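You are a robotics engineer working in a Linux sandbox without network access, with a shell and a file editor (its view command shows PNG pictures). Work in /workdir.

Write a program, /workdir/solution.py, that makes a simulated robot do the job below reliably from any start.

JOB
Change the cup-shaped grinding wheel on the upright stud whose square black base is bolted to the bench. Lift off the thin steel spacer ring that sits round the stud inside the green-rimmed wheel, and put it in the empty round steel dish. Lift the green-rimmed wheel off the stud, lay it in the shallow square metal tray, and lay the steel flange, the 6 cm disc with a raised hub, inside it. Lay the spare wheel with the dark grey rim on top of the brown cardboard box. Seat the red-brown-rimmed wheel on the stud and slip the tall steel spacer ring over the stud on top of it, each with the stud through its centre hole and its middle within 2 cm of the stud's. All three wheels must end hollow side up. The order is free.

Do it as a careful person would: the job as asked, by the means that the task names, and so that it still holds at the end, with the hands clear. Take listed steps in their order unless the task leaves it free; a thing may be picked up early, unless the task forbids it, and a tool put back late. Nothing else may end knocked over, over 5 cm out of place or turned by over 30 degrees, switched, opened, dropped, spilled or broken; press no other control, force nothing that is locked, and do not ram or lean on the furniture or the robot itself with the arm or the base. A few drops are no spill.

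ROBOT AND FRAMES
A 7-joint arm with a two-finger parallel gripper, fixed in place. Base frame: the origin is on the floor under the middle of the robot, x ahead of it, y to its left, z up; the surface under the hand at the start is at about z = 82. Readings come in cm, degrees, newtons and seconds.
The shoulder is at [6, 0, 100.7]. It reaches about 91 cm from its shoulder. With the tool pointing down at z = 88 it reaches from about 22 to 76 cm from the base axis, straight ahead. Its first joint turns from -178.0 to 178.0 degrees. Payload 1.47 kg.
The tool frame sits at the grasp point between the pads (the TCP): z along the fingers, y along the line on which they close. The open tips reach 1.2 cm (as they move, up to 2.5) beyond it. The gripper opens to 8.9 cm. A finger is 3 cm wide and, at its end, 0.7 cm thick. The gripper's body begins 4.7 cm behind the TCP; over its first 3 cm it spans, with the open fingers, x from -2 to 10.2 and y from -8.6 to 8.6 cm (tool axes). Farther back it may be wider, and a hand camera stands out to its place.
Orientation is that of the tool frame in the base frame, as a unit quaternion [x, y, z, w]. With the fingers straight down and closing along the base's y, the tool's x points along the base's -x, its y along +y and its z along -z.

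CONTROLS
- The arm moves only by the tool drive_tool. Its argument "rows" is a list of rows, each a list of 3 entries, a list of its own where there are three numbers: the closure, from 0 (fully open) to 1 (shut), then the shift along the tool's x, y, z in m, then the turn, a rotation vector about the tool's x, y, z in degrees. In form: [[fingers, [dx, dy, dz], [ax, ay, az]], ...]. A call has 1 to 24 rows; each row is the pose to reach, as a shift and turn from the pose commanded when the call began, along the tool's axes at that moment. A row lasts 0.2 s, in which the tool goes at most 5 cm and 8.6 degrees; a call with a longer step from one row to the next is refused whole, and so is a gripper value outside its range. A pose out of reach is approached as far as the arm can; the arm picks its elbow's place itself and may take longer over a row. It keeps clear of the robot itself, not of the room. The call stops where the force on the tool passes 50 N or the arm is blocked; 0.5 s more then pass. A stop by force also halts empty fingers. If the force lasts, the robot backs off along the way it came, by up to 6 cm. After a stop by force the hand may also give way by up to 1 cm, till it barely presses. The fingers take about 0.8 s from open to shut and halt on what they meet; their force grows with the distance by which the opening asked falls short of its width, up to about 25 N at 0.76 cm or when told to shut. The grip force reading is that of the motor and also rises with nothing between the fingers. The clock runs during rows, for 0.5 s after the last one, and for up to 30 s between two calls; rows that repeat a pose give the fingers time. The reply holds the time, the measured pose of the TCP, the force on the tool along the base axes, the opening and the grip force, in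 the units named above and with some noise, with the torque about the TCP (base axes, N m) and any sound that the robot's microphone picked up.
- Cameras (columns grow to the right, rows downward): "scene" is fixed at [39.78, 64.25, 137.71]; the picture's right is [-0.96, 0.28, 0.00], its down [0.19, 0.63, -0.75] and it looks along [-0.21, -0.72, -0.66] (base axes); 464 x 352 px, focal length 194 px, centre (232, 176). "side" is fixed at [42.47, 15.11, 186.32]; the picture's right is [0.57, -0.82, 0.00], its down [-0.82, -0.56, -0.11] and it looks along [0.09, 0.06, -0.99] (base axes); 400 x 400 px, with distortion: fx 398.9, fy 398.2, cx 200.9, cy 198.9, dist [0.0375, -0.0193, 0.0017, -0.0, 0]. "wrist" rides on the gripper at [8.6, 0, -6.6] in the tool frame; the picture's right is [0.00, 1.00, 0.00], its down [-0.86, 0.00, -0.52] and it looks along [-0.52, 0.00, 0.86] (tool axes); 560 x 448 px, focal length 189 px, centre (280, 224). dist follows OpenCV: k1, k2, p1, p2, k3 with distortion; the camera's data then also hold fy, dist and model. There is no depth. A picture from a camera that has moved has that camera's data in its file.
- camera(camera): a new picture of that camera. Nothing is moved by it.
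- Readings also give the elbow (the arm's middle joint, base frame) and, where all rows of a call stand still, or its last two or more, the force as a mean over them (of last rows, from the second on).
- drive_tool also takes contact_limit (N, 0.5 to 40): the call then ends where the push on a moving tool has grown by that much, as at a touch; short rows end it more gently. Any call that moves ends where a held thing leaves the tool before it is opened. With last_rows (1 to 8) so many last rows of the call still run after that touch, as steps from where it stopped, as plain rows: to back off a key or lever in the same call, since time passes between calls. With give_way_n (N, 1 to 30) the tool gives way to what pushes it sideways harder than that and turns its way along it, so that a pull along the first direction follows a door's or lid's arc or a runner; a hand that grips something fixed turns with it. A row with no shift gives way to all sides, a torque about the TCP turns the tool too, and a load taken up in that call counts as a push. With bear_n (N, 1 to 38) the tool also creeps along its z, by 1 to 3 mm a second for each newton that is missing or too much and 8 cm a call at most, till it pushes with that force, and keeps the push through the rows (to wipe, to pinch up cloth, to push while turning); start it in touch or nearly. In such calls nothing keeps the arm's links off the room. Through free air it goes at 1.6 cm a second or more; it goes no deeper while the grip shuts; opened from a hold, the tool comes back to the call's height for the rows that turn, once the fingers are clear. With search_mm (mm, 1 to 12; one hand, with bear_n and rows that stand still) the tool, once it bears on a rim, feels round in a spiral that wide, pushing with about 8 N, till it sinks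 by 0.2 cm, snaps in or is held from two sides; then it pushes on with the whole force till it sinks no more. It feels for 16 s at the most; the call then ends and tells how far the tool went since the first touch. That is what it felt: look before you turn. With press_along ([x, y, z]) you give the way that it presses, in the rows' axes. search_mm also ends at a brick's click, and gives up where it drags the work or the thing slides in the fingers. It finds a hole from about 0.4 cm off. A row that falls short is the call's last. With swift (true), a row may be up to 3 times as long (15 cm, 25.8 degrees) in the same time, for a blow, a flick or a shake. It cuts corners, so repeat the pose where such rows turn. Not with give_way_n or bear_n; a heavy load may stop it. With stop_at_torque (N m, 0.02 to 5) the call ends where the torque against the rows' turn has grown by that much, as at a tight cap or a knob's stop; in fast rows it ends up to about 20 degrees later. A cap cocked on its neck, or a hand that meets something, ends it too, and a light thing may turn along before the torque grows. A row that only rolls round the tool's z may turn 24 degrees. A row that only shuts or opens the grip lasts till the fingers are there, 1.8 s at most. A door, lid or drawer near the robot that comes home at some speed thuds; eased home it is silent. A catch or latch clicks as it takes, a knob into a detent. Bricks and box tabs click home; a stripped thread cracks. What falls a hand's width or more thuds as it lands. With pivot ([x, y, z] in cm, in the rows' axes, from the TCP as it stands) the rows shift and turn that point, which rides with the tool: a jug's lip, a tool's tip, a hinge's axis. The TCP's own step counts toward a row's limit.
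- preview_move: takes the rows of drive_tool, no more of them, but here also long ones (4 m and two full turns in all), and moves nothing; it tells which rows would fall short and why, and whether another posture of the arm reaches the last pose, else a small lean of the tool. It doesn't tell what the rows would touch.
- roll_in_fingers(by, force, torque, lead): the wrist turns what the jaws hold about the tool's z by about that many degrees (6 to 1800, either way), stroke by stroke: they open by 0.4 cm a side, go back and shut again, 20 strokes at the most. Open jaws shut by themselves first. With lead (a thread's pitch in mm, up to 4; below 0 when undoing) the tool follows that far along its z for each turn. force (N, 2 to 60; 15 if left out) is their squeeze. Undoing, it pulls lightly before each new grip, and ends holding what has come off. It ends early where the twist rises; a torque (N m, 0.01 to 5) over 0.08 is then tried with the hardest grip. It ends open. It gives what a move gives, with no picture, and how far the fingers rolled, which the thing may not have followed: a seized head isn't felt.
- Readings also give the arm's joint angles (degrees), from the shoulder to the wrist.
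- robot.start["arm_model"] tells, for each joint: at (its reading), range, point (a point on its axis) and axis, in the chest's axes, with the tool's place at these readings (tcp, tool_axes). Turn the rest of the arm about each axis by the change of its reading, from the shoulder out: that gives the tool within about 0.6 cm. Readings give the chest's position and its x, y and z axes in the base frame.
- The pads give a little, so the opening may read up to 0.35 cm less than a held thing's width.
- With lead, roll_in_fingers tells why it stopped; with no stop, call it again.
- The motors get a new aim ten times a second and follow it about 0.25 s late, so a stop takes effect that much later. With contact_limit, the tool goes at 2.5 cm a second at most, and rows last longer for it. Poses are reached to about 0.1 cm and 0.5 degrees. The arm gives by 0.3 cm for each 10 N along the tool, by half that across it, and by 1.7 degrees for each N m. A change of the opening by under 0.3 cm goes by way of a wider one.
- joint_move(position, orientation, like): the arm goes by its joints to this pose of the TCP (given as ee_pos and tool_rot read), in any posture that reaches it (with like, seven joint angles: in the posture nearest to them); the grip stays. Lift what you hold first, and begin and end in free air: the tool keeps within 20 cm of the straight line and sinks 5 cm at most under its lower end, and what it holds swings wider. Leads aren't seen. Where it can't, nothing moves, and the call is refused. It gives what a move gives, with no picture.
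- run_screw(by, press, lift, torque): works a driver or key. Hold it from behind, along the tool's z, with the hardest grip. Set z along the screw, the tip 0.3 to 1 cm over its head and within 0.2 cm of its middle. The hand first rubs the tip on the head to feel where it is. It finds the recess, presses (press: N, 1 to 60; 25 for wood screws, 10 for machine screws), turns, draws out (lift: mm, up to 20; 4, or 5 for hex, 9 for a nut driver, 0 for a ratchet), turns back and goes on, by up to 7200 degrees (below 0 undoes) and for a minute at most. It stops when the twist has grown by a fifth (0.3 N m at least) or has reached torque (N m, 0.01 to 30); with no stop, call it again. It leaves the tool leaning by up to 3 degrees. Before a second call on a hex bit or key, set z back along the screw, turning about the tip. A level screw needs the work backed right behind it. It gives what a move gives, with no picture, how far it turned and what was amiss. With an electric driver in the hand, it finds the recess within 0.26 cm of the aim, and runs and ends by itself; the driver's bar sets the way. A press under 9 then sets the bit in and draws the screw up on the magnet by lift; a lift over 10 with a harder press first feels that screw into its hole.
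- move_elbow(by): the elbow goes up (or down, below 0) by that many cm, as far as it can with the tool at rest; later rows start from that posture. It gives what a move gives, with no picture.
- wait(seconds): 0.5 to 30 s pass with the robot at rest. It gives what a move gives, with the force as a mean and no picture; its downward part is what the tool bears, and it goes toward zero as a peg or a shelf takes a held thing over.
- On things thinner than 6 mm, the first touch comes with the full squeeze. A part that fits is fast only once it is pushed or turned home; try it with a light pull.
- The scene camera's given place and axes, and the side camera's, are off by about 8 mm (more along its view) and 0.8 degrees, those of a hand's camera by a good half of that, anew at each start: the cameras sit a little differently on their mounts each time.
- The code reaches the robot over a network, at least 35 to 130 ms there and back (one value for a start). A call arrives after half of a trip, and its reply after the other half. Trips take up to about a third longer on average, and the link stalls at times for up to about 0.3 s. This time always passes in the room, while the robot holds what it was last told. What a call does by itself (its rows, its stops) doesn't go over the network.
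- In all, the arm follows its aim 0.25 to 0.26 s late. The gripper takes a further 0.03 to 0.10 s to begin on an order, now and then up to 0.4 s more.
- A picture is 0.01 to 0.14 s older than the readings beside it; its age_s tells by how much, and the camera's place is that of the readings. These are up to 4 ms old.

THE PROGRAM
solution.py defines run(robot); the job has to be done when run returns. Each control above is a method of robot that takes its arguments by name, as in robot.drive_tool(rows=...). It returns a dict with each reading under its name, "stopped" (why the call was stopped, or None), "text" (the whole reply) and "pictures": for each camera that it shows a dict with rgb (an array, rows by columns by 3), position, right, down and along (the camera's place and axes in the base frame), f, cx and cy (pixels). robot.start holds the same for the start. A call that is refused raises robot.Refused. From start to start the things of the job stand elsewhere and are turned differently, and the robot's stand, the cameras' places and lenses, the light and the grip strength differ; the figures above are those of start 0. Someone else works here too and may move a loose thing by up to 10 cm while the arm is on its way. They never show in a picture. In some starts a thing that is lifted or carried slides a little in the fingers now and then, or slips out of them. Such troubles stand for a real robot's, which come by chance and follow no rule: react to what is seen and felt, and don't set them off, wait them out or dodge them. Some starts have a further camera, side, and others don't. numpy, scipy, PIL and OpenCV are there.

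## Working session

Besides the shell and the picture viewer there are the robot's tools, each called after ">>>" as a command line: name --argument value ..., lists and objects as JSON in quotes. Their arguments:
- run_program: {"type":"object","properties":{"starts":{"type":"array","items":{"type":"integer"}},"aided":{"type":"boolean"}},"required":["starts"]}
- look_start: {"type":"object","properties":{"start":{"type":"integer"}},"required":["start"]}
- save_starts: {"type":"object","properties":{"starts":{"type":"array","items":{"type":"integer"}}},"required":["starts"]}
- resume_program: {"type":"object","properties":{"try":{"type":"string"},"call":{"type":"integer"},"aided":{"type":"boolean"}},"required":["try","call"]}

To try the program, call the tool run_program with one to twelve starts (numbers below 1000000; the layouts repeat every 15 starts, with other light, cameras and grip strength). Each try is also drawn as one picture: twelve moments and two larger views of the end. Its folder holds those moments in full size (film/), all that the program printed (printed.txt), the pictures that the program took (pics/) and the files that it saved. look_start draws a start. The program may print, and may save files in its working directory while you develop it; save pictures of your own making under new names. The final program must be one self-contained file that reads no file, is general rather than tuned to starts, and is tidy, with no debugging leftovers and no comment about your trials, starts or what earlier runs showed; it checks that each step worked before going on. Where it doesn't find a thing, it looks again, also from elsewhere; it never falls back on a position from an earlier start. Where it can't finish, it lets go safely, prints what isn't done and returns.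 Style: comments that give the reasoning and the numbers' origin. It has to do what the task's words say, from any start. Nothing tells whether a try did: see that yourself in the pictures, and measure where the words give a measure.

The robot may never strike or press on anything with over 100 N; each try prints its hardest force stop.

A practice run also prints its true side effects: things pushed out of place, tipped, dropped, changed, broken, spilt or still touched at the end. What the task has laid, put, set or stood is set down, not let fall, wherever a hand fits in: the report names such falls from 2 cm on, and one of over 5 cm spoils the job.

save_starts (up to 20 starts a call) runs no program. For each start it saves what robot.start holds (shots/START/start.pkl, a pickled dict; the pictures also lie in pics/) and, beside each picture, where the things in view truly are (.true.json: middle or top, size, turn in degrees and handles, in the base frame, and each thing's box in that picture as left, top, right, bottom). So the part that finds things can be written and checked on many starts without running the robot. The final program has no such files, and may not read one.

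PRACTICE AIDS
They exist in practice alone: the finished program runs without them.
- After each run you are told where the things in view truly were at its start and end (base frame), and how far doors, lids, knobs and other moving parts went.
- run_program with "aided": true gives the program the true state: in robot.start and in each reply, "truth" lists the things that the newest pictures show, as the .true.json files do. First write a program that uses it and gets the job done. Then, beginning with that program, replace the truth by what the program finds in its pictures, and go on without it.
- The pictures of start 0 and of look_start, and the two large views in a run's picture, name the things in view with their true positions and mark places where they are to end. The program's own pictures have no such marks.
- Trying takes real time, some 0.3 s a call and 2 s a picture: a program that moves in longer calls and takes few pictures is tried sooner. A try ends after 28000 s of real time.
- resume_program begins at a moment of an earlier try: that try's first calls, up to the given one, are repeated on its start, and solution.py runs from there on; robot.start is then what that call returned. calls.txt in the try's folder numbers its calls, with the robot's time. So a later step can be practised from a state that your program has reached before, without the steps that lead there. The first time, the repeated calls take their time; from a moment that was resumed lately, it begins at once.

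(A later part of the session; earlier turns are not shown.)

View /workdir/v/a.png

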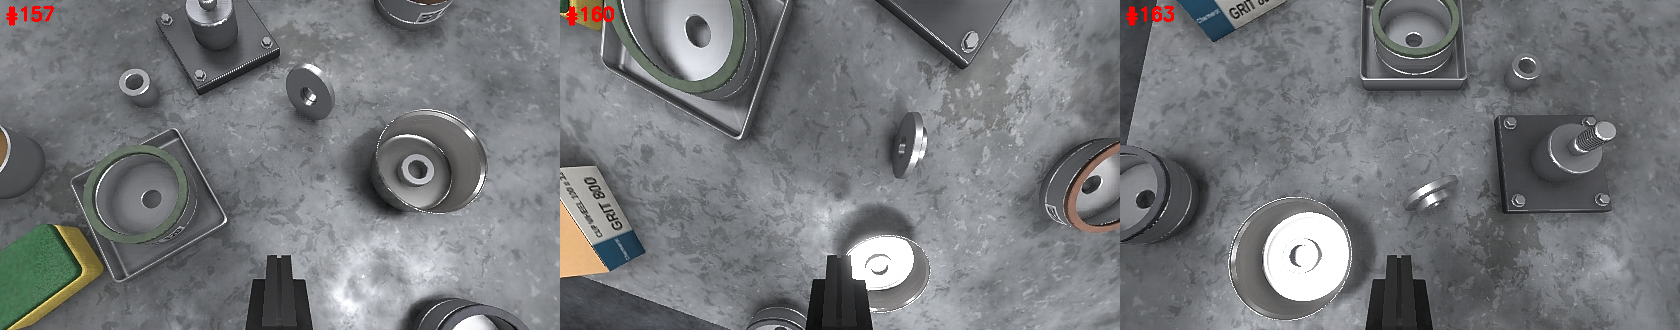

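```bash
cd /workdir && cat src/00_head.py src/10_shapes.py src/20_hand.py
```

```text
"""Change the cup wheel on the stud and put the other parts away.

Only the hand camera is used.  The program surveys the bench, calibrates the
camera on the bench's own texture, and finds the parts by their circles and
squares.  Each part is then looked at closely, gripped, measured in the
fingers, set down by touch, and checked in a new picture.

Units are cm, degrees and newtons, in the base frame unless said otherwise.
A thing's own origin is the middle of its underside, its z axis points up.
"""
import copy
import itertools
from collections import namedtuple
from contextlib import suppress

import cv2
import numpy as np
from scipy.optimize import least_squares
from scipy.signal import fftconvolve
from scipy.spatial.transform import Rotation

UP = np.array([0.0, 0.0, 1.0])
SHOULDER = np.array([6.0, 0.0, 100.7])      # from the robot's description
BENCH_GUESS = 82.0                          # likewise; the survey measures it


class Setback(Exception):
    """A step went wrong in a way that a fresh attempt may put right."""


# -------------------------------------------------------------------- poses

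class Pose(namedtuple("Pose", "place axes")):
    """A position and a rotation matrix; a @ b is the pose b given in the frame a."""

    def __matmul__(self, other):
        return Pose(self.carry(other.place), self.axes @ other.axes)

    def carry(self, points):
        return self.place + points @ self.axes.T

    def inverse(self):
        return Pose(-self.place @ self.axes, self.axes.T)

    def moved(self, shift):
        return Pose(self.place + shift, self.axes)

    def toward(self, other, share):
        """The pose that share of the way to another."""
        twist = turn_vector(other.axes @ self.axes.T)
        return Pose(self.place + share * (other.place - self.place), turn(share * twist) @ self.axes)


def turn(vector):
    """Rotation matrix for a rotation vector in degrees."""
    return Rotation.from_rotvec(vector, degrees=True).as_matrix()


def turn_vector(axes):
    return Rotation.from_matrix(axes).as_rotvec(degrees=True)


def lean(axes):
    """The rotation vector that tips the vertical onto these axes' z."""
    hinge = np.cross(UP, axes[:, 2])
    return hinge / (np.linalg.norm(hinge) + 1e-9) * np.degrees(np.arccos(min(axes[2, 2], 1)))


def wrap(angle):
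    return (angle + 180) % 360 - 180


def azimuth(place):
    """The bearing of a place as seen from the shoulder."""
    return np.degrees(np.arctan2(*(place - SHOULDER)[1::-1]))


def apart(a, b):
    """The level distance between two places."""
    return np.linalg.norm((a - b)[..., :2], axis=-1)


# ---------------------------------------------------------------- the parts

class Shape(namedtuple("Shape", "kind edges bands floor least")):
    """A round or square thing; for a square one, "radius" is half a side.

    The sizes were measured in calibrated close-ups.
    kind:  shapes of one kind can be mistaken for each other
    edges: its sharp level edges, as (radius, height, weight in the match)
    bands: its top view from the outside in, as (radius, height)
    floor: the height at which something put in or on it rests
    least: the lowest match() that counts as seeing it; about three quarters of
           the usual value, and above what other things on a bench reach
    """

    @property
    def radius(self):
        return self.bands[0][0]

    @property
    def height(self):
        return max(height for _, height in self.bands)

    @property
    def square(self):
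        return self.kind == "square"


WHEEL = Shape("cup", [(5.0, 3.3, 1), (4.2, 3.3, 1), (1.07, 0.85, 0.7)], [(5.05, 3.3), (4.1, 0.9)], 0.9, 0.46)
DISH = Shape("cup", [(5.5, 4.15, 0.7), (5.08, 3.9, 1), (4.5, 1.1, 1)], [(5.5, 4.2), (4.7, 1.4)], 1.4, 0.38)
FLANGE = Shape("ring", [(3.0, 0.62, 1), (1.92, 1.6, 0.6), (1.06, 1.6, 1)], [(3.0, 0.62), (1.95, 1.6)], 1.6, 0.48)
TALL_RING = Shape("ring", [(1.79, 2.0, 1), (1.07, 2.0, 1)], [(1.8, 2.0)], 2.0, 0.44)
THIN_RING = Shape("ring", [(1.79, 0.8, 1), (1.07, 0.8, 1)], [(1.8, 0.8)], 0.8, 0.36)
TRAY = Shape("square", [(6.38, 1.5, 1), (5.94, 0.7, 1)], [(6.5, 1.8), (5.95, 0.35)], 0.35, 0.5)
BOX = Shape("square", [(5.73, 4.5, 1)], [(5.75, 4.5)], 4.5, 0.55)
STUD = Shape("stud", [(2.74, 4.0, 1), (0.88, 6.75, 1)], [(7.3, 1.8), (3.2, 4.0), (1.0, 6.8)], 4.0, 0.45)

# A colour patch: radius and height of a line round the thing, and how its two
# colour tones (see View) differ from the bench's.
Colour = namedtuple("Colour", "radius height tones")
GREEN_RIM = Colour(4.6, 3.3, (-0.14, 0.12))
RED_RIM = Colour(4.6, 3.3, (0.43, 0.11))
GREY_RIM = Colour(4.6, 3.3, (0.02, -0.03))
CARDBOARD = Colour(5.3, 4.5, (0.46, 0.31))

# How a part is held.  width: the fingers' opening on it; low: the lowest corner
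# of the fingers over its underside; ahead, aside: the fingers' middle from its
# axis; feel: whether that height is found by touch.  A wheel is wider than the
# hand opens, so its wall is pinched.  The flange and the thin ring offer under
# 1 cm of wall: the tips go right down, with their lower corner toward the middle.
Grip = namedtuple("Grip", "width opening low ahead aside feel")
BY_WALL = Grip(1.15, 3.0, 1.25, 0.0, 4.45, False)
BY_HUB = Grip(3.8, 4.8, 0.62, 0.5, 0.0, True)
ROUND_THIN = Grip(3.55, 4.6, 0.0, 0.4, 0.0, True)
ROUND_TALL = Grip(3.55, 5.0, 0.4, 0.0, 0.0, False)
LET_GO = 0.9            # opening by this much frees a part, and still fits in wheel and tray


def outline(shape, count=56):
    """Points on a shape's edges, the edges' directions there, and weights."""
    angle = (np.arange(count) + 0.5) * 2 * np.pi / count
    flat = np.c_[np.cos(angle), np.sin(angle), 0 * angle]
    along = np.cross(UP, flat)
    if shape.square:
        # The tray's corners are rounded, so only 85 % of each side is used.
        normal = np.round(flat / np.abs(flat).max(1, keepdims=True) * 0.5001)
        along = np.cross(UP, normal)
        flat = normal + 0.85 * along * np.arcsin(np.sum(flat * along, 1, keepdims=True)) / (np.pi / 4)
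    points = np.vstack([r * flat + h * UP for r, h, _ in shape.edges])
    weights = np.repeat([w for _, _, w in shape.edges], count)
    return points, np.tile(along, (len(shape.edges), 1)), weights / weights.sum()


def rings(shape, *levels):
    """Points on lines round a shape, each given as (radius, height)."""
    return outline(shape._replace(edges=[(radius, height, 1) for radius, height in levels]), 32)[0]


class Thing:
    """One of the job's things, and where it was last seen."""

    def __init__(self, name, shape, colour=None, grip=None):
        self.name, self.shape, self.colour, self.grip = name, shape, colour, grip
        self.pose, self.sure = None, False
        self.blocked = []       # poses from which the hand failed to get at it

    @property
    def place(self):
        return self.pose.place

    def hull(self):
        """Points that enclose it, in its own frame."""
        return rings(self.shape, (self.shape.radius, 0), *self.shape.bands)

    def radial(self, points):
        """How far out points are, measured as its radius is."""
        local = np.abs(self.pose.inverse().carry(points)[..., :2])
        return local.max(-1) if self.shape.square else np.linalg.norm(local, axis=-1)


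def stand_off(part):
    """How far short of its holder a carried part must stop so as not to hide it from the camera."""
    return 2 * part.shape.radius - 2.6


# ------------------------------------------------------------- hand and arm

FULL_OPENING = 8.88
CAMERA = np.array([8.6, 0.0, -6.6])         # in the tool frame, as described


def facing(heading, tilt):
    """Tool axes with the camera toward a bearing and the fingers tilted that way."""
    return turn(heading * UP) @ turn([0, -tilt, 0]) @ np.diag([1.0, -1.0, -1.0])


def tip_reach(opening):
    """How far the fingertips stand beyond the TCP.

    The fingers swing on 5.5 cm links; this fits touches of the bench at five
    openings (1.25 cm when open, 2.5 cm when nearly shut) within 0.05 cm.
    """
    return np.sqrt(5.5 ** 2 - (opening / 2 - 0.89) ** 2) - 2.97


def hand_blocks(opening):
    """Fingers, links and palm as blocks of eight corners, in the tool frame.

    They are drawn to cover the hand in its own camera's pictures.
    """
    tip, half = tip_reach(opening), opening / 2
    blocks = []
    for side in (-1, 1):
        # Each block: half width along x, then (y from, y to, z) at both ends.
        for width, *ends in (
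                (1.5, (half, half + 0.7, tip), (half, half + 0.75, tip - 2.0)),
                (1.6, (half, half + 1.25, tip - 2.0), (half, half + 1.4, tip - 4.2)),
                (1.7, (half + 0.3, half + 1.7, tip - 4.0), (half, half + 3.0, tip - 6.4)),
                (2.0, (half, half + 3.9, tip - 6.4), (0, 6.0, -6.5)),
                (3.5, (0, 3.4, -4.7), (0, 4.9, -7.0))):
            blocks.append([(x, side * y, z) for *ys, z in ends for y in ys for x in (-width, width)])
    return np.array(blocks)


def hand_points(opening):
    """Points all over the hand and under its camera, for judging clearance."""
    blocks = hand_blocks(opening)
    halfway = (blocks[:, :, None] + blocks[:, None]) / 2
    camera = [(x, y, -4.7) for x in (5, 7.5, 10.2) for y in (-4.5, -1.5, 1.5, 4.5)]
    return np.unique(np.vstack([halfway.reshape(-1, 3), camera]), axis=0)


def overreach(tool):
    """By how much a tool pose is beyond the arm's easy reach; 0 within it.

    From the arm's model: the wrist lies 24.7 cm behind the TCP and 7.6 cm off
    the tool's axis, and can be 12.4 to 64.9 cm from the shoulder.  The hand
    also has to keep 17 cm from the arm's own column.
    """
    way = tool.axes.T @ (tool.place - SHOULDER) - 24.7 * UP
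    span = np.hypot(way[2], np.hypot(*way[:2]) - 7.6)
    return max(span - 63.2, 17 - span, 17 - apart(tool.place, SHOULDER), 0)


class Arm:
    """Moves the tool, and notices when the fingers have lost what they held."""

    def __init__(self, robot):
        self.robot, self.closure, self.held_width = robot, 0.0, 0.0
        self.read(robot.start)

    def read(self, reply, meant=None):
        self.pose = Pose(np.array(reply["ee_pos"]), Rotation.from_quat(reply["tool_rot"]).as_matrix())
        self.opening, self.stopped = reply["grip_width"], reply["stopped"]
        self.elbow, self.joints = reply["elbow"][2], reply["joint angles"]
        # Rows count from the commanded pose, which isn't reported.  The arm ends
        # within 0.1 cm of it, anew each time, so the readings are averaged in.
        reached = meant and not self.stopped and np.linalg.norm(meant.place - self.pose.place) < 0.5
        self.aim = meant.toward(self.pose, 0.4) if reached else self.pose
        if self.opening < self.held_width - 0.6:
            self.held_width = 0.0
            raise Setback("it slipped out of the fingers")

    def drive(self, poses, **options):
        """Go through poses, one a row.  False if the move was stopped or fell short."""
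        for first in range(0, len(poses), 24):
            batch = poses[first:first + 24]
            steps = [self.aim.inverse() @ pose for pose in batch]
            rows = [[self.closure, (step.place / 100).tolist(), turn_vector(step.axes).tolist()] for step in steps]
            self.read(self.robot.drive_tool(rows=rows, **options), batch[-1])
            if self.stopped:
                if self.held_width and "left the tool" in self.stopped:
                    self.read(self.robot.wait(seconds=1))       # lets empty fingers shut
                return False
        return np.linalg.norm(poses[-1].place - self.pose.place) < 0.8

    def line(self, target, step, **options):
        """Go straight to a pose, `step` cm a row."""
        way = self.aim.inverse() @ target
        count = int(max(np.linalg.norm(way.place) / step, np.linalg.norm(turn_vector(way.axes)) / 5)) + 1
        return self.drive([self.aim.toward(target, row / count) for row in range(1, count + 1)], **options)

    def rest(self):
        """The arm sways by a millimetre when a move returns, and a picture may be 0.14 s old."""
        self.read(self.robot.wait(seconds=0.6), self.aim)

    def settle(self, target):
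        """Take out the millimetre or two by which a move falls short."""
        for _ in range(3):
            if np.linalg.norm(target.place - self.aim.place) > 0.04:
                self.line(target, 0.5)

    def feel(self, target):
        """Creep toward a pose; True if something was touched on the way.

        At 1 cm/s the arm's 0.25 s lag and its stiffness add 8 N at the most.
        """
        self.line(target, 0.2, contact_limit=3)
        return bool(self.stopped)

    def feel_for_hole(self):
        """Bear straight down and feel round in a spiral until the load sinks."""
        self.read(self.robot.drive_tool(rows=[[self.closure, [0, 0, 0], [0, 0, 0]]] * 3, bear_n=8, search_mm=3,
                                        press_along=(-self.pose.axes[2]).tolist()))

    def open_to(self, opening):
        self.closure = float(np.clip(1 - opening / FULL_OPENING, 0, 1))
        self.drive([self.aim])

    def arcs(self, target):
        """Level-going ways to a pose: the straight one, and ones that bow to either side.

        The hand turns by way of "camera outward", where the last joint is in
        the middle of its range.
        """
        start = self.aim
        first, last = (np.degrees(np.arctan2(p.axes[0, 1], -p.axes[1, 1])) for p in (start, target))
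        by_joint = azimuth(start.place) - self.joints[6]
        first = by_joint + wrap(first - by_joint)
        last = azimuth(target.place) + wrap(last - azimuth(target.place))
        tipping = turn_vector(turn(-last * UP) @ target.axes @ start.axes.T @ turn(first * UP))
        shift = target.place - start.place
        for bow in (0, 0.15, -0.15, 0.3, -0.3, 0.45, -0.45):
            # 3.3 cm and 6 degrees a row at the most: well within a row's limits.
            count = int(max(np.linalg.norm(shift) * np.hypot(1, 4 * bow) / 3.3,
                            np.hypot(last - first, np.linalg.norm(tipping)) / 6)) + 1
            yield [Pose(start.place + t * shift + 4 * t * (1 - t) * bow * np.cross(UP, shift),
                        turn((first + t * (last - first)) * UP) @ turn(t * tipping) @ turn(-first * UP) @ start.axes)
                   for t in np.arange(1, count + 1) / count]

    def raise_elbow(self):
        """The elbow creeps sideways and down over many moves; keep it well over the bench."""
        if self.elbow < SHOULDER[2] + 17:
            self.read(self.robot.move_elbow(by=30))

    def untwist(self):
        """Take up the plain posture at this pose: elbow over the shoulder, no link rolled."""
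        with suppress(self.robot.Refused):
            self.read(self.robot.joint_move(
                position=self.pose.place.tolist(), orientation=Rotation.from_matrix(self.pose.axes).as_quat().tolist(),
                like=[float(azimuth(self.pose.place)), 0, 0, 120, 0, 60, 0]))
```

```bash
cd /workdir && cat src/30_view.py src/40_match.py
```

```text
# --------------------------------------------------------------- the camera

FAINT = 0.03            # log brightness per pixel: about the bench's own mottling


class Mount:
    """How the hand camera truly sits, and the true height of the bench.

    The given camera place is off by several millimetres, the stud's fit
    allows one.  The bench is flat and mottled, so a speck seen in two
    pictures must give the same point on it; that fixes the seven unknowns.
    """

    def __init__(self):
        self.shift, self.twist, self.bench = np.zeros(3), np.zeros(3), BENCH_GUESS
        self.specks, self.pairs = [], []

    def add(self, view):
        """Match the picture's specks with those of the earlier pictures."""
        grey = cv2.cvtColor(view.rgb, cv2.COLOR_RGB2GRAY)
        keys, marks = cv2.SIFT_create(1500, contrastThreshold=0.006).detectAndCompute(grey, view.clear())
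        if len(keys) < 20:
            return
        # OpenCV's SIFT reports its points a quarter of a pixel too far on.
        rays = np.c_[(np.array([k.pt for k in keys]) - 0.25 - view.centre) / view.f, np.ones(len(keys))]
        for other, other_rays, other_marks in self.specks:
            found = [(a.queryIdx, a.trainIdx) for a, b in cv2.BFMatcher().knnMatch(marks, other_marks, k=2)
                     if a.distance < 0.8 * b.distance]
            if len(found) >= 8:
                mine, theirs = np.array(found).T
                self.pairs.append(((view, rays[mine]), (other, other_rays[theirs])))
        self.specks.append((view, rays, marks))

    def gaps(self, x):
        """For each matched speck, how far its two bench points differ, in pixels."""
        twist, gaps = turn(x[3:6]), []
        for pair in self.pairs:
            spots, depths = [], []
            for view, rays in pair:
                eye = view.given_place + view.given_axes @ x[:3]
                way = rays @ (view.given_axes @ twist).T
                depth = (x[6] - eye[2]) / np.minimum(way[:, 2], -0.05)
                spots.append(eye[:2] + depth[:, None] * way[:, :2])
                depths.append(depth / view.f)
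            gaps.append((spots[0] - spots[1]) / np.hypot(*depths)[:, None])
        return np.vstack(gaps)

    def calibrate(self, views):
        """Fit the mount to these pictures and all earlier ones."""
        for view in views:
            self.add(view)
        if not self.pairs:
            return
        x = np.r_[self.shift, self.twist, self.bench]
        x[6] = max(x[6] + np.arange(-10, 10.1, 0.5),
                   key=lambda z: np.sum(np.hypot(*self.gaps(np.r_[x[:6], z]).T) < 3))
        for gate in (10, 4, 1.5):
            near = np.hypot(*self.gaps(x).T) < gate
            # The weak pull toward zero is the stated error: 0.5 cm, 0.5 degrees.
            x = least_squares(lambda x: np.r_[self.gaps(x)[near].ravel(), 0.5 * x[:6]], x,
                              loss="soft_l1", f_scale=gate / 5).x
        self.shift, self.twist, self.bench = x[:3], x[3:6], x[6]


def sample(image, pixels):
    """The image's values at an array of (column, row) places; 0 outside it."""
    flat = pixels.reshape(-1, pixels.shape[-2], 2).astype(np.float32)
    return cv2.remap(image, flat, None, cv2.INTER_LINEAR).reshape(pixels.shape[:-1] + image.shape[2:])


def edge_field(image):
    """Edge strength (0 to 1) and direction of a colour image, as a doubled angle.

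    Steel turns from dark to glaring with the angle of view, so the sign of an
    edge says nothing and its strength little: it saturates beyond FAINT.
    """
    gx, gy = (cv2.Sobel(image, cv2.CV_32F, *order, scale=1 / 8) for order in ((1, 0), (0, 1)))
    xx, yy, xy = (np.einsum("ijk,ijk->ij", a, b) for a, b in ((gx, gx), (gy, gy), (gx, gy)))
    strength = np.sqrt(xx + yy)
    return np.dstack([xx - yy, 2 * xy]) / (strength * (strength + FAINT) + 1e-9)[..., None]


class View:
    """A picture of the hand camera, and the tool's pose at that time."""

    def __init__(self, picture, mount, tool, opening):
        self.mount, self.tool = mount, tool
        self.f, self.rgb = picture["f"], np.asarray(picture["rgb"], np.uint8)
        self.centre = np.array([picture["cx"], picture["cy"]]) - 0.5     # pixel 0 spans 0 to 1
        self.lens = np.array([[self.f, 0, self.centre[0]], [0, self.f, self.centre[1]], [0, 0, 1]])
        if picture.get("dist") is not None:
            real = self.lens.copy()
            real[1, 1] = picture.get("fy", self.f)
            self.rgb = cv2.undistort(self.rgb, real, np.array(picture["dist"], float), None, self.lens)
        self.given_place = np.array(picture["position"], float)
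        self.given_axes = Rotation.from_matrix(
            np.column_stack([picture[k] for k in ("right", "down", "along")])).as_matrix()
        # Logarithms take out the light; brightness and two colour differences
        # follow, the latter doubled since the rims differ from the bench in hue.
        red, green, blue = np.moveaxis(np.log(self.rgb.astype(np.float32) + 12), 2, 0)
        # Colour is grainier than brightness, so it is smoothed more.
        self.tones = np.dstack([cv2.GaussianBlur((red + green + blue) / 3, (0, 0), 0.5),
                                cv2.GaussianBlur(np.dstack([2 * (red - green), green - blue]), (0, 0), 1.2)])
        self.hulls, self.fields = list(tool.carry(hand_blocks(opening))), {}

    @property
    def eye(self):
        return self.given_place + self.given_axes @ self.mount.shift

    @property
    def axes(self):
        return self.given_axes @ turn(self.mount.twist)

    def project(self, points):
        local = (points - self.eye) @ self.axes
        return local[..., :2] / np.maximum(local[..., 2:], 0.5) * self.f + self.centre

    def without(self, hulls):
        """The same view, with what lies behind these point clouds left out."""
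        view = copy.copy(self)
        view.hulls, view.fields = self.hulls + hulls, {}
        return view

    def clear(self):
        """Mask of the pixels that nothing known hides, with a margin of 3."""
        mask = np.ones(self.rgb.shape[:2], np.uint8)
        for hull in self.hulls:
            cv2.fillConvexPoly(mask, cv2.convexHull(np.round(self.project(hull)).astype(np.int32)), 0)
        return cv2.erode(mask, np.ones((7, 7), np.uint8), borderValue=0)

    def downward(self):
        """1 for the clear pixels that look down within 58 degrees of plumb, else 0."""
        row, column = np.indices(self.rgb.shape[:2])
        rays = np.dstack([column - self.centre[0], row - self.centre[1], np.full(row.shape, self.f)])
        steep = -rays @ self.axes[2] > np.cos(np.radians(58)) * np.linalg.norm(rays, axis=2)
        return np.float32(steep * self.clear())

    def edges(self, blur):
        """The blurred edge field and, as a third layer, where it may be used."""
        if blur not in self.fields:
            field = np.dstack([edge_field(self.tones), np.ones(self.rgb.shape[:2], np.float32)])
            self.fields[blur] = cv2.GaussianBlur(field * self.clear()[..., None], (0, 0), blur)
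        return self.fields[blur]


class Grid:
    """A rectangle of the bench, in cells; rows run along y, columns along x."""

    def __init__(self, low, high, step):
        self.low, self.step = np.array(low, float), step
        self.size = tuple(int(n) + 1 for n in (np.array(high) - self.low) / step)

    def place(self, row, column):
        return self.low + self.step * np.stack([column, row], -1)

    def cell(self, points):
        return (np.asarray(points)[..., :2] - self.low) / self.step

    def places(self):
        return self.place(*np.indices(self.size[::-1]))

    def lay(self, image, view, z):
        """A view's image as it falls on the cells when they are lifted to height z."""
        plane = np.column_stack([[self.step, 0, 0], [0, self.step, 0], np.r_[self.low, z] - view.eye])
        return cv2.warpPerspective(image, view.lens @ view.axes.T @ plane, self.size,
                                   flags=cv2.INTER_LINEAR | cv2.WARP_INVERSE_MAP)


# ------------------------------------------------------------ finding shapes

ENOUGH_SEEN = 0.4       # of a shape's edges; with less, a few stray ones could look like it


def match(shape, places, axes, views, blur):
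    """How well a shape's edges show at each of many poses: 0 by chance, 1 at best."""
    points, along, weights = (a.astype(np.float32) for a in outline(shape))
    hits = seen = 0
    for view in views:
        into_camera = (view.axes.T @ axes).astype(np.float32)
        x, y, z = np.moveaxis(into_camera @ points.T + np.float32((places - view.eye) @ view.axes)[..., None], 1, 0)
        tx, ty, tz = np.moveaxis(into_camera @ along.T, 1, 0)
        dx, dy, z = tx * z - x * tz, ty * z - y * tz, np.maximum(z, 0.5) / view.f
        field = sample(view.edges(blur), np.dstack([x / z, y / z]) + np.float32(view.centre))
        agreement = field[..., 0] * (dy * dy - dx * dx) - field[..., 1] * 2 * dx * dy
        hits += agreement / (dx * dx + dy * dy + 1e-9) @ weights
        seen += field[..., 2] @ weights
    return hits / np.maximum(seen, ENOUGH_SEEN)


def fit(shape, guess, views, spread, pull=0.0):
    """The pose near a guess at which a shape matches best, and that match.

    `spread` is the doubt along and about the shape's own x, y and z; a step of
    that size costs `pull`.  Random poses are drawn, each round from the cloud
    of the last round's best, first on blurred edges and then on sharp ones.
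    """
    spread, random = np.array(spread, float), np.random.default_rng(0)
    free = np.count_nonzero(spread)
    mean, cloud, count = np.zeros(6), np.diag(spread > 0).astype(float), 50 * free

    def poses(steps):
        return guess.carry((steps * spread)[:, :3]), guess.axes @ turn((steps * spread)[:, 3:])

    for blur in [2.0] * free + [0.7] * (free + 3):
        steps = random.multivariate_normal(mean, cloud, count)
        score = match(shape, *poses(steps), views, blur) - pull * np.sqrt(1 + np.sum(steps ** 2, 1))
        best = steps[np.argsort(-score)[:count // 7]]
        cloud = 0.3 * cloud + 0.7 * (best - mean).T @ (best - mean) / len(best)
        mean = best.mean(0)
    places, axes = poses(mean[None])
    return Pose(places[0], axes[0]), match(shape, places, axes, views, 0.7)[0]


def shows_colour(thing, pose, views):
    """Whether a third or more of a thing's colour patch looks right."""
    if thing.colour is None:
        return True
    points, errors = pose.carry(rings(thing.shape, thing.colour[:2])), []
    for view in views:
        pixels, clear = view.project(points)[None], view.clear()
        # Most of any picture is grey bench, so its median takes out the colour cast.
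        tones = sample(view.tones, pixels) - np.median(view.tones[clear > 0], 0)
        errors += list(np.linalg.norm(tones[sample(clear, pixels) > 0][:, 1:] - thing.colour.tones, axis=1))
    allowed = 0.06 + 0.25 * np.linalg.norm(thing.colour.tones)
    return len(errors) > 0 and np.percentile(errors, 33) < allowed


class Scan:
    """Searches views for shapes that stand upright anywhere in a rectangle."""

    def __init__(self, views, low, high):
        self.grid, self.levels = Grid(low, high, 0.2), {}
        self.views = [(view, view.downward()) for view in views]

    def level(self, z):
        """All views' edges laid on the level z and summed, and how many see each cell.

        Edges that truly lie at that height fall on one another there.
        """
        z = round(z, 1)
        if z not in self.levels:
            field = count = 0
            for view, usable in self.views:
                seen = self.grid.lay(usable, view, z)
                field += edge_field(self.grid.lay(view.tones, view, z)) * seen[..., None]
                count += seen
            self.levels[z] = cv2.GaussianBlur(field, (0, 0), 0.7) @ np.complex64([1, 1j]), count
        return self.levels[z]

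    def scores(self, shape, base, axes):
        """What match() would give at every cell, as one convolution per edge."""
        hits, seen, half = 0, 0, int(1.5 * shape.radius / self.grid.step)
        for radius, height, weight in shape.edges:
            points, along, _ = outline(shape._replace(edges=[(radius, height, 1)]), 240)
            column, row = np.round(half - points @ axes[:2].T / self.grid.step).astype(int).T
            kernel = np.zeros((2 * half + 1,) * 2, np.complex64)
            np.add.at(kernel, (row, column), -(along @ axes[:2].T @ [1, -1j]) ** 2 / 240)
            field, count = self.level(base + height)
            hits += weight * fftconvolve(field, kernel, "same").real
            # The constant makes what one view shows count less than what several do.
            seen += weight * (cv2.blur(count, (int(2 * radius / self.grid.step),) * 2) + 0.3)
        return hits / seen

    def peaks(self, shape, base, count):
        """Poses of the best matches for a shape whose underside is at z = base."""
        yaws = range(0, 90, 5) if shape.square else [0]
        scores = np.array([self.scores(shape, base, turn(yaw * UP)) for yaw in yaws])
        score, found = scores.max(0), []
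        for _ in range(count):
            row, column = np.unravel_index(score.argmax(), score.shape)
            found.append(Pose(np.r_[self.grid.place(row, column), base],
                              turn(yaws[scores[:, row, column].argmax()] * UP)))
            cv2.circle(score, (int(column), int(row)), int(shape.radius / self.grid.step), -1, -1)
        return found
```

```bash
cd /workdir && cat src/50_bench.py
```

```text
# --------------------------------------------------- what is known of the bench

REACH = 84                      # from the shoulder, with the hand tilted as far as it goes here
AREA = (0, -75), (100, 85)      # that reach in front of the robot, and the things at its edge
CLUTTER = 5.5                   # the height assumed for things that aren't the job's
CARRY = 9.5                     # clears the tallest of the job's things, a wheel on the box, by 1.7
STILL = (0.3, 0.3, 0, 0, 0, 1)          # doubts for fit(): something that stands as before
FALLEN = (0.4, 0.4, 0.6, 7, 7, 3)       # something that may lean on another thing


def threaded(shape, base):
    """A part as it looks on the stud, `base` over the bench: the stud's top hides its hole."""
    radius, height, weight = STUD.edges[-1]
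    return shape._replace(edges=shape.edges[:-1] + [(radius, height - base, weight)])


def spread_for(shape, doubts):
    """A round thing's turn about its own axis can't be seen and is left alone."""
    return np.array(doubts) * [1, 1, 1, 1, 1, shape.square]


class Bench:
    """The job's things, and where else the bench isn't bare."""

    def __init__(self):
        self.mount = Mount()
        self.stud = Thing("stud", STUD)
        self.green = Thing("green-rimmed wheel", WHEEL, GREEN_RIM, BY_WALL)
        self.red = Thing("red-brown-rimmed wheel", WHEEL, RED_RIM, BY_WALL)
        self.grey = Thing("grey-rimmed wheel", WHEEL, GREY_RIM, BY_WALL)
        self.dish = Thing("dish", DISH)
        self.tray = Thing("tray", TRAY)
        self.box = Thing("box", BOX, CARDBOARD)
        self.flange = Thing("flange", FLANGE, grip=BY_HUB)
        self.tall = Thing("tall ring", TALL_RING, grip=ROUND_TALL)
        self.thin = Thing("thin ring", THIN_RING, grip=ROUND_THIN)
        # In this order each one is found before those it could be taken for.
        self.loose = [self.red, self.grey, self.dish, self.box, self.tray, self.flange, self.tall]
        self.things = [self.stud, self.green, self.thin] + self.loose
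        self.held = None
        self.grid = Grid(*AREA, 0.25)
        self.room = np.full(self.grid.size[::-1], 99, np.float32)      # distance to the nearest clutter

    @property
    def level(self):
        return self.mount.bench

    def others(self, thing=None):
        return [other for other in self.things if other.pose and other not in (thing, self.held)]

    def on_stud(self, place):
        return bool(self.stud.pose) and apart(place, self.stud.place) < 0.7 and place[2] < self.level + STUD.height - 0.5

    def tops(self, points, margin, but=None):
        """The z of the highest of the job's things within `margin` of each point."""
        top = np.full(points.shape[:-1], self.level)
        for thing in self.others(but):
            radial, bands = thing.radial(points), thing.shape.bands
            for (outer, height), (inner, _) in zip(bands, bands[1:] + [(0, 0)]):
                within = (inner - margin <= radial) & (radial < outer + margin)
                top = np.where(within, np.maximum(top, thing.place[2] + height), top)
        return top

    def obstacles(self, points, margin, but=None):
        """Like tops(), with the clutter."""
        cluttered = sample(self.room, self.grid.cell(points)[None])[0] < margin
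        return np.maximum(self.tops(points, margin, but), self.level + CLUTTER * cluttered)

    def resting(self, thing, pose):
        """Where a thing would stand if it went straight down from a pose."""
        upright = turn(-lean(pose.axes)) @ pose.axes
        # What bears it is looked for just outside its hole, and must be lower than it is.
        below = [other.place[2] + other.shape.floor for other in self.others(thing)
                 if other.radial(pose.place) < other.shape.radius - 2 and other.place[2] < pose.place[2] - 0.1
                 and (other is not self.stud or apart(pose.place, other.place) < 1)]
        return Pose(np.r_[pose.place[:2], max(below, default=self.level)], upright)

    # Seeing

    def map_clutter(self, views):
        """Bench is bare where two views, laid on its level, show the same faint mottling."""
        laid, likeness = [], 0
        for view in views:
            grey, usable = (self.grid.lay(a, view, self.level) for a in (view.tones[..., 0], view.downward()))
            detail = cv2.GaussianBlur(grey, (0, 0), 1) - cv2.GaussianBlur(grey, (0, 0), 2.5)
            typical = np.median(np.abs(detail[usable > 0.99]))
            # A thing's own edges, far stronger than the mottling, can agree by chance.
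            usable = cv2.erode(np.uint8((usable > 0.99) & (np.abs(detail) < 6 * typical)), None)
            laid.append((np.tanh(detail / (1.5 * typical)), usable))
        for (a, a_usable), (b, b_usable) in itertools.combinations(laid, 2):
            shared, whole = (cv2.GaussianBlur(c, (0, 0), 2.6) for c in (2 * a * b, a * a + b * b + 1e-6))
            likeness = np.maximum(likeness, shared / whole * a_usable * b_usable)
        # Gaps under 2 cm in a thing and specks under 1.5 cm on the bench are noise.
        gap, speck = (cv2.getStructuringElement(cv2.MORPH_ELLIPSE, (n, n)) for n in (9, 7))
        bare = cv2.morphologyEx(np.uint8(likeness > 0.7), cv2.MORPH_OPEN, gap)
        places = np.dstack([self.grid.places(), np.zeros(bare.shape)])
        for thing in self.others():
            bare[thing.radial(places) < thing.shape.radius + 1.5] = 1
        bare = cv2.morphologyEx(bare, cv2.MORPH_CLOSE, speck)
        self.room = cv2.distanceTransform(bare, cv2.DIST_L2, 5) * self.grid.step

    def appearance(self, thing, place):
        return threaded(thing.shape, place[2] - self.level) if thing.grip and self.on_stud(place) else thing.shape

    def riders(self, thing):
        """The parts that lie in or on a thing."""
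        return [other for other in self.others(thing) if thing.pose
                and other.place[2] > thing.place[2] + 0.2 and apart(other.place, thing.place) < 3]

    def unhidden(self, thing, view):
        """The view without what lies on a thing, and what stands between it and the camera."""
        before = [other for other in self.others(thing) if apart(other.place, view.eye) < apart(thing.place, view.eye)
                  and other.radial(thing.place) > other.shape.radius and apart(other.place, thing.place) > 3]
        return view.without([other.pose.carry(other.hull()) for other in before + self.riders(thing)])

    def taken(self, thing, place):
        """Whether what shows at a place is already accounted for by another thing."""
        fits_stud = thing in (self.green, self.red, self.thin, self.tall)
        return any(apart(place, other.place) < 1.8 for other in self.others(thing)
                   if other.shape.kind == thing.shape.kind or other is self.stud and not fits_stud)

    def choose(self, thing, views, fits):
        """Take the best of some (pose, match) that passes for the thing; False if none does."""
        for pose, score in sorted(fits, key=lambda found: -found[1]):
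            if (score > thing.shape.least and apart(pose.place, SHOULDER) < REACH
                    and not self.taken(thing, pose.place) and shows_colour(thing, pose, views)):
                thing.pose, thing.sure = pose, True
                return True
        return False

    def find_stud(self, views, scan):
        """Find the stud by the green-rimmed wheel on it, with the thin ring inside that."""
        shape = threaded(WHEEL, STUD.floor)
        peaks = scan.peaks(shape, self.level + STUD.floor, 3)
        if self.choose(self.green, views, [fit(shape, peak, views, spread_for(shape, STILL)) for peak in peaks]):
            self.stud.pose, self.stud.sure = self.green.pose.moved(-STUD.floor * UP), True
            self.thin.pose, self.thin.sure = self.green.pose.moved(WHEEL.floor * UP), True

    def find_loose(self, views, scan):
        """Find those of the things that stand on the bench that aren't known yet."""
        for thing in self.loose:
            if not thing.pose:
                peaks = [peak for peak in scan.peaks(thing.shape, self.level, 5) if not self.taken(thing, peak.place)]
                spread = spread_for(thing.shape, STILL)
                self.choose(thing, views, [fit(thing.shape, peak, views, spread) for peak in peaks[:3]])

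    def check(self, thing, view):
        """Whether a thing is still where it was; if so its place is refined."""
        pose, score = fit(self.appearance(thing, thing.place), thing.pose, [self.unhidden(thing, view)],
                          spread_for(thing.shape, STILL), pull=0.03)
        thing.sure = score > thing.shape.least and apart(pose.place, thing.place) < 0.8
        if thing.sure:
            thing.pose = pose
        return thing.sure

    def still_there(self, thing, view):
        """A coarser check, for when most of a thing may be hidden: does the rest show?"""
        shape, view = self.appearance(thing, thing.place), self.unhidden(thing, view)
        points, _, weights = outline(shape)
        seen = sample(view.clear(), view.project(thing.pose.carry(points))[None])[0] @ weights
        _, score = fit(shape, thing.pose, [view], spread_for(shape, STILL) / 3, pull=0.02)
        return seen < 0.12 or score * max(ENOUGH_SEEN / seen, 1) > 0.7 * shape.least

    def search(self, thing, views, low, high):
        """Look all over a rectangle for a thing that was moved or fell, wherever it lies."""
        views = [view.without([other.pose.carry(other.hull()) for other in self.riders(thing)]) for view in views]
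        scan = Scan(views, low, high)
        # It may lie on anything; a peak shows if the height is right within 0.7 cm.
        peaks = [peak for base in (0, 1.3, 2.6, 4.0, 5.3) for peak in scan.peaks(thing.shape, self.level + base, 4)
                 if not self.taken(thing, peak.place)]
        peaks.sort(key=lambda peak: -match(thing.shape, peak.place[None], peak.axes[None], views, 0.7)[0])
        fits = [fit(thing.shape, peak, views, spread_for(thing.shape, FALLEN)) for peak in peaks[:4]]
        fits = [(pose, score - 0.04) for pose, score in fits]       # more freedom always matches a little better
        for pose in [pose for pose, _ in fits] + ([thing.pose] if thing.pose else []):
            pose = self.resting(thing, pose.moved(0.3 * UP))
            fits.append(fit(self.appearance(thing, pose.place), pose, views, spread_for(thing.shape, STILL)))
        return self.choose(thing, views, fits)

    def lies_right(self, part, holder):
        """Whether a part, as last seen, lies level in or on its holder and well within it."""
        leeway = 0.5 if self.on_stud(holder.place) else 2.0 if holder is self.box else 1.2 + 1.8 * (holder is self.dish)
        return (holder.radial(part.place) < leeway and np.linalg.norm(lean(part.pose.axes)) < 8
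                and abs(part.place[2] - holder.place[2] - holder.shape.floor) < 0.6)

    # Planning

    def best_heading(self, part, pose, hold, opening, stand_off=0.0):
        """The cost and the pose of the best way to have the hand on a part at a pose.

        The parts are round, so the hand may come from any side.  Being out of
        reach costs most, then touching things, then coming near them.
        """
        points, options = hand_points(opening), []
        for offset in range(-90, 91, 15):
            turned = Pose(pose.place, turn(lean(pose.axes)) @ turn((azimuth(pose.place) + offset) * UP))
            tool = turned @ hold
            above = tool.moved((self.level + CARRY - pose.place[2]) * UP)
            cost = 20 * sum(map(overreach, (tool, above, above.moved(-stand_off * turned.axes[:, 0]))))
            hand = tool.carry(points)
            for margin, weight in ((0.2, 1.0), (1.2, 0.1)):
                cost += weight * np.clip(self.obstacles(hand, margin, part) - hand[:, 2] - 0.05, 0, 1).sum()
            cost += 0.5 * (offset / 60) ** 2 + np.degrees(np.arccos(min(-tool.axes[2, 2], 1))) / 20
            if not stand_off:
                cost += sum(5 * max(tool.axes[:, 1] @ tried.axes[:, 1], 0) ** 8
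                            for tried in part.blocked if apart(tried.place, pose.place) < 1)
            options.append((cost, turned))
        return min(options, key=lambda option: option[0])

    def goal(self, part, holder, hold):
        """The cost and the pose of the best way to set a held part in or on its holder."""
        place = np.r_[holder.place[:2], holder.place[2] + holder.shape.floor]
        if self.on_stud(holder.place):
            place[:2] = self.stud.place[:2]
        cost, pose = self.best_heading(part, Pose(place, np.eye(3)), hold, part.grip.width + LET_GO, stand_off(part))
        if holder is self.tray:
            # The tray leaves 0.9 cm round the wheel; the outer finger gets more of that.
            pose = pose.moved(-0.3 * np.sign(hold.place[1]) * pose.axes[:, 1])
        return cost, pose

    def plan_hold(self, part, holder):
        """The tool's pose in the part's frame that suits both ends; turns the part's frame to it."""
        grip, options = part.grip, []
        for tilt, side in itertools.product(range(0, 33, 4), (1, -1) if grip.aside else (0,)):
            axes, slope = facing(0, tilt), np.radians(tilt)
            # The fingers are 3 cm wide; their middle crosses the part's wall halfway up the grip.
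            tips = np.array([grip.ahead + (part.shape.height - grip.low) / 2 * np.tan(slope), side * grip.aside,
                             grip.low + 1.5 * np.sin(slope)])
            hold = Pose(tips - tip_reach(grip.width) * axes[:, 2], axes)
            cost, pose = self.best_heading(part, part.pose, hold, grip.opening)
            options.append((cost + self.goal(part, holder, hold)[0], hold, pose))
        _, hold, part.pose = min(options, key=lambda option: option[0])
        return hold

    def free_spot(self, part, near):
        """The nearest place in easy reach with 5 cm of bare bench all round a part, or None."""
        places = self.grid.places()[::6, ::6].reshape(-1, 2)
        places = np.c_[places, np.full(len(places), self.level)]
        free = (self.obstacles(places, part.shape.radius + 5) <= self.level) & (abs(apart(places, SHOULDER) - 48) < 20)
        return min(places[free], key=lambda place: apart(place, near), default=None)
```

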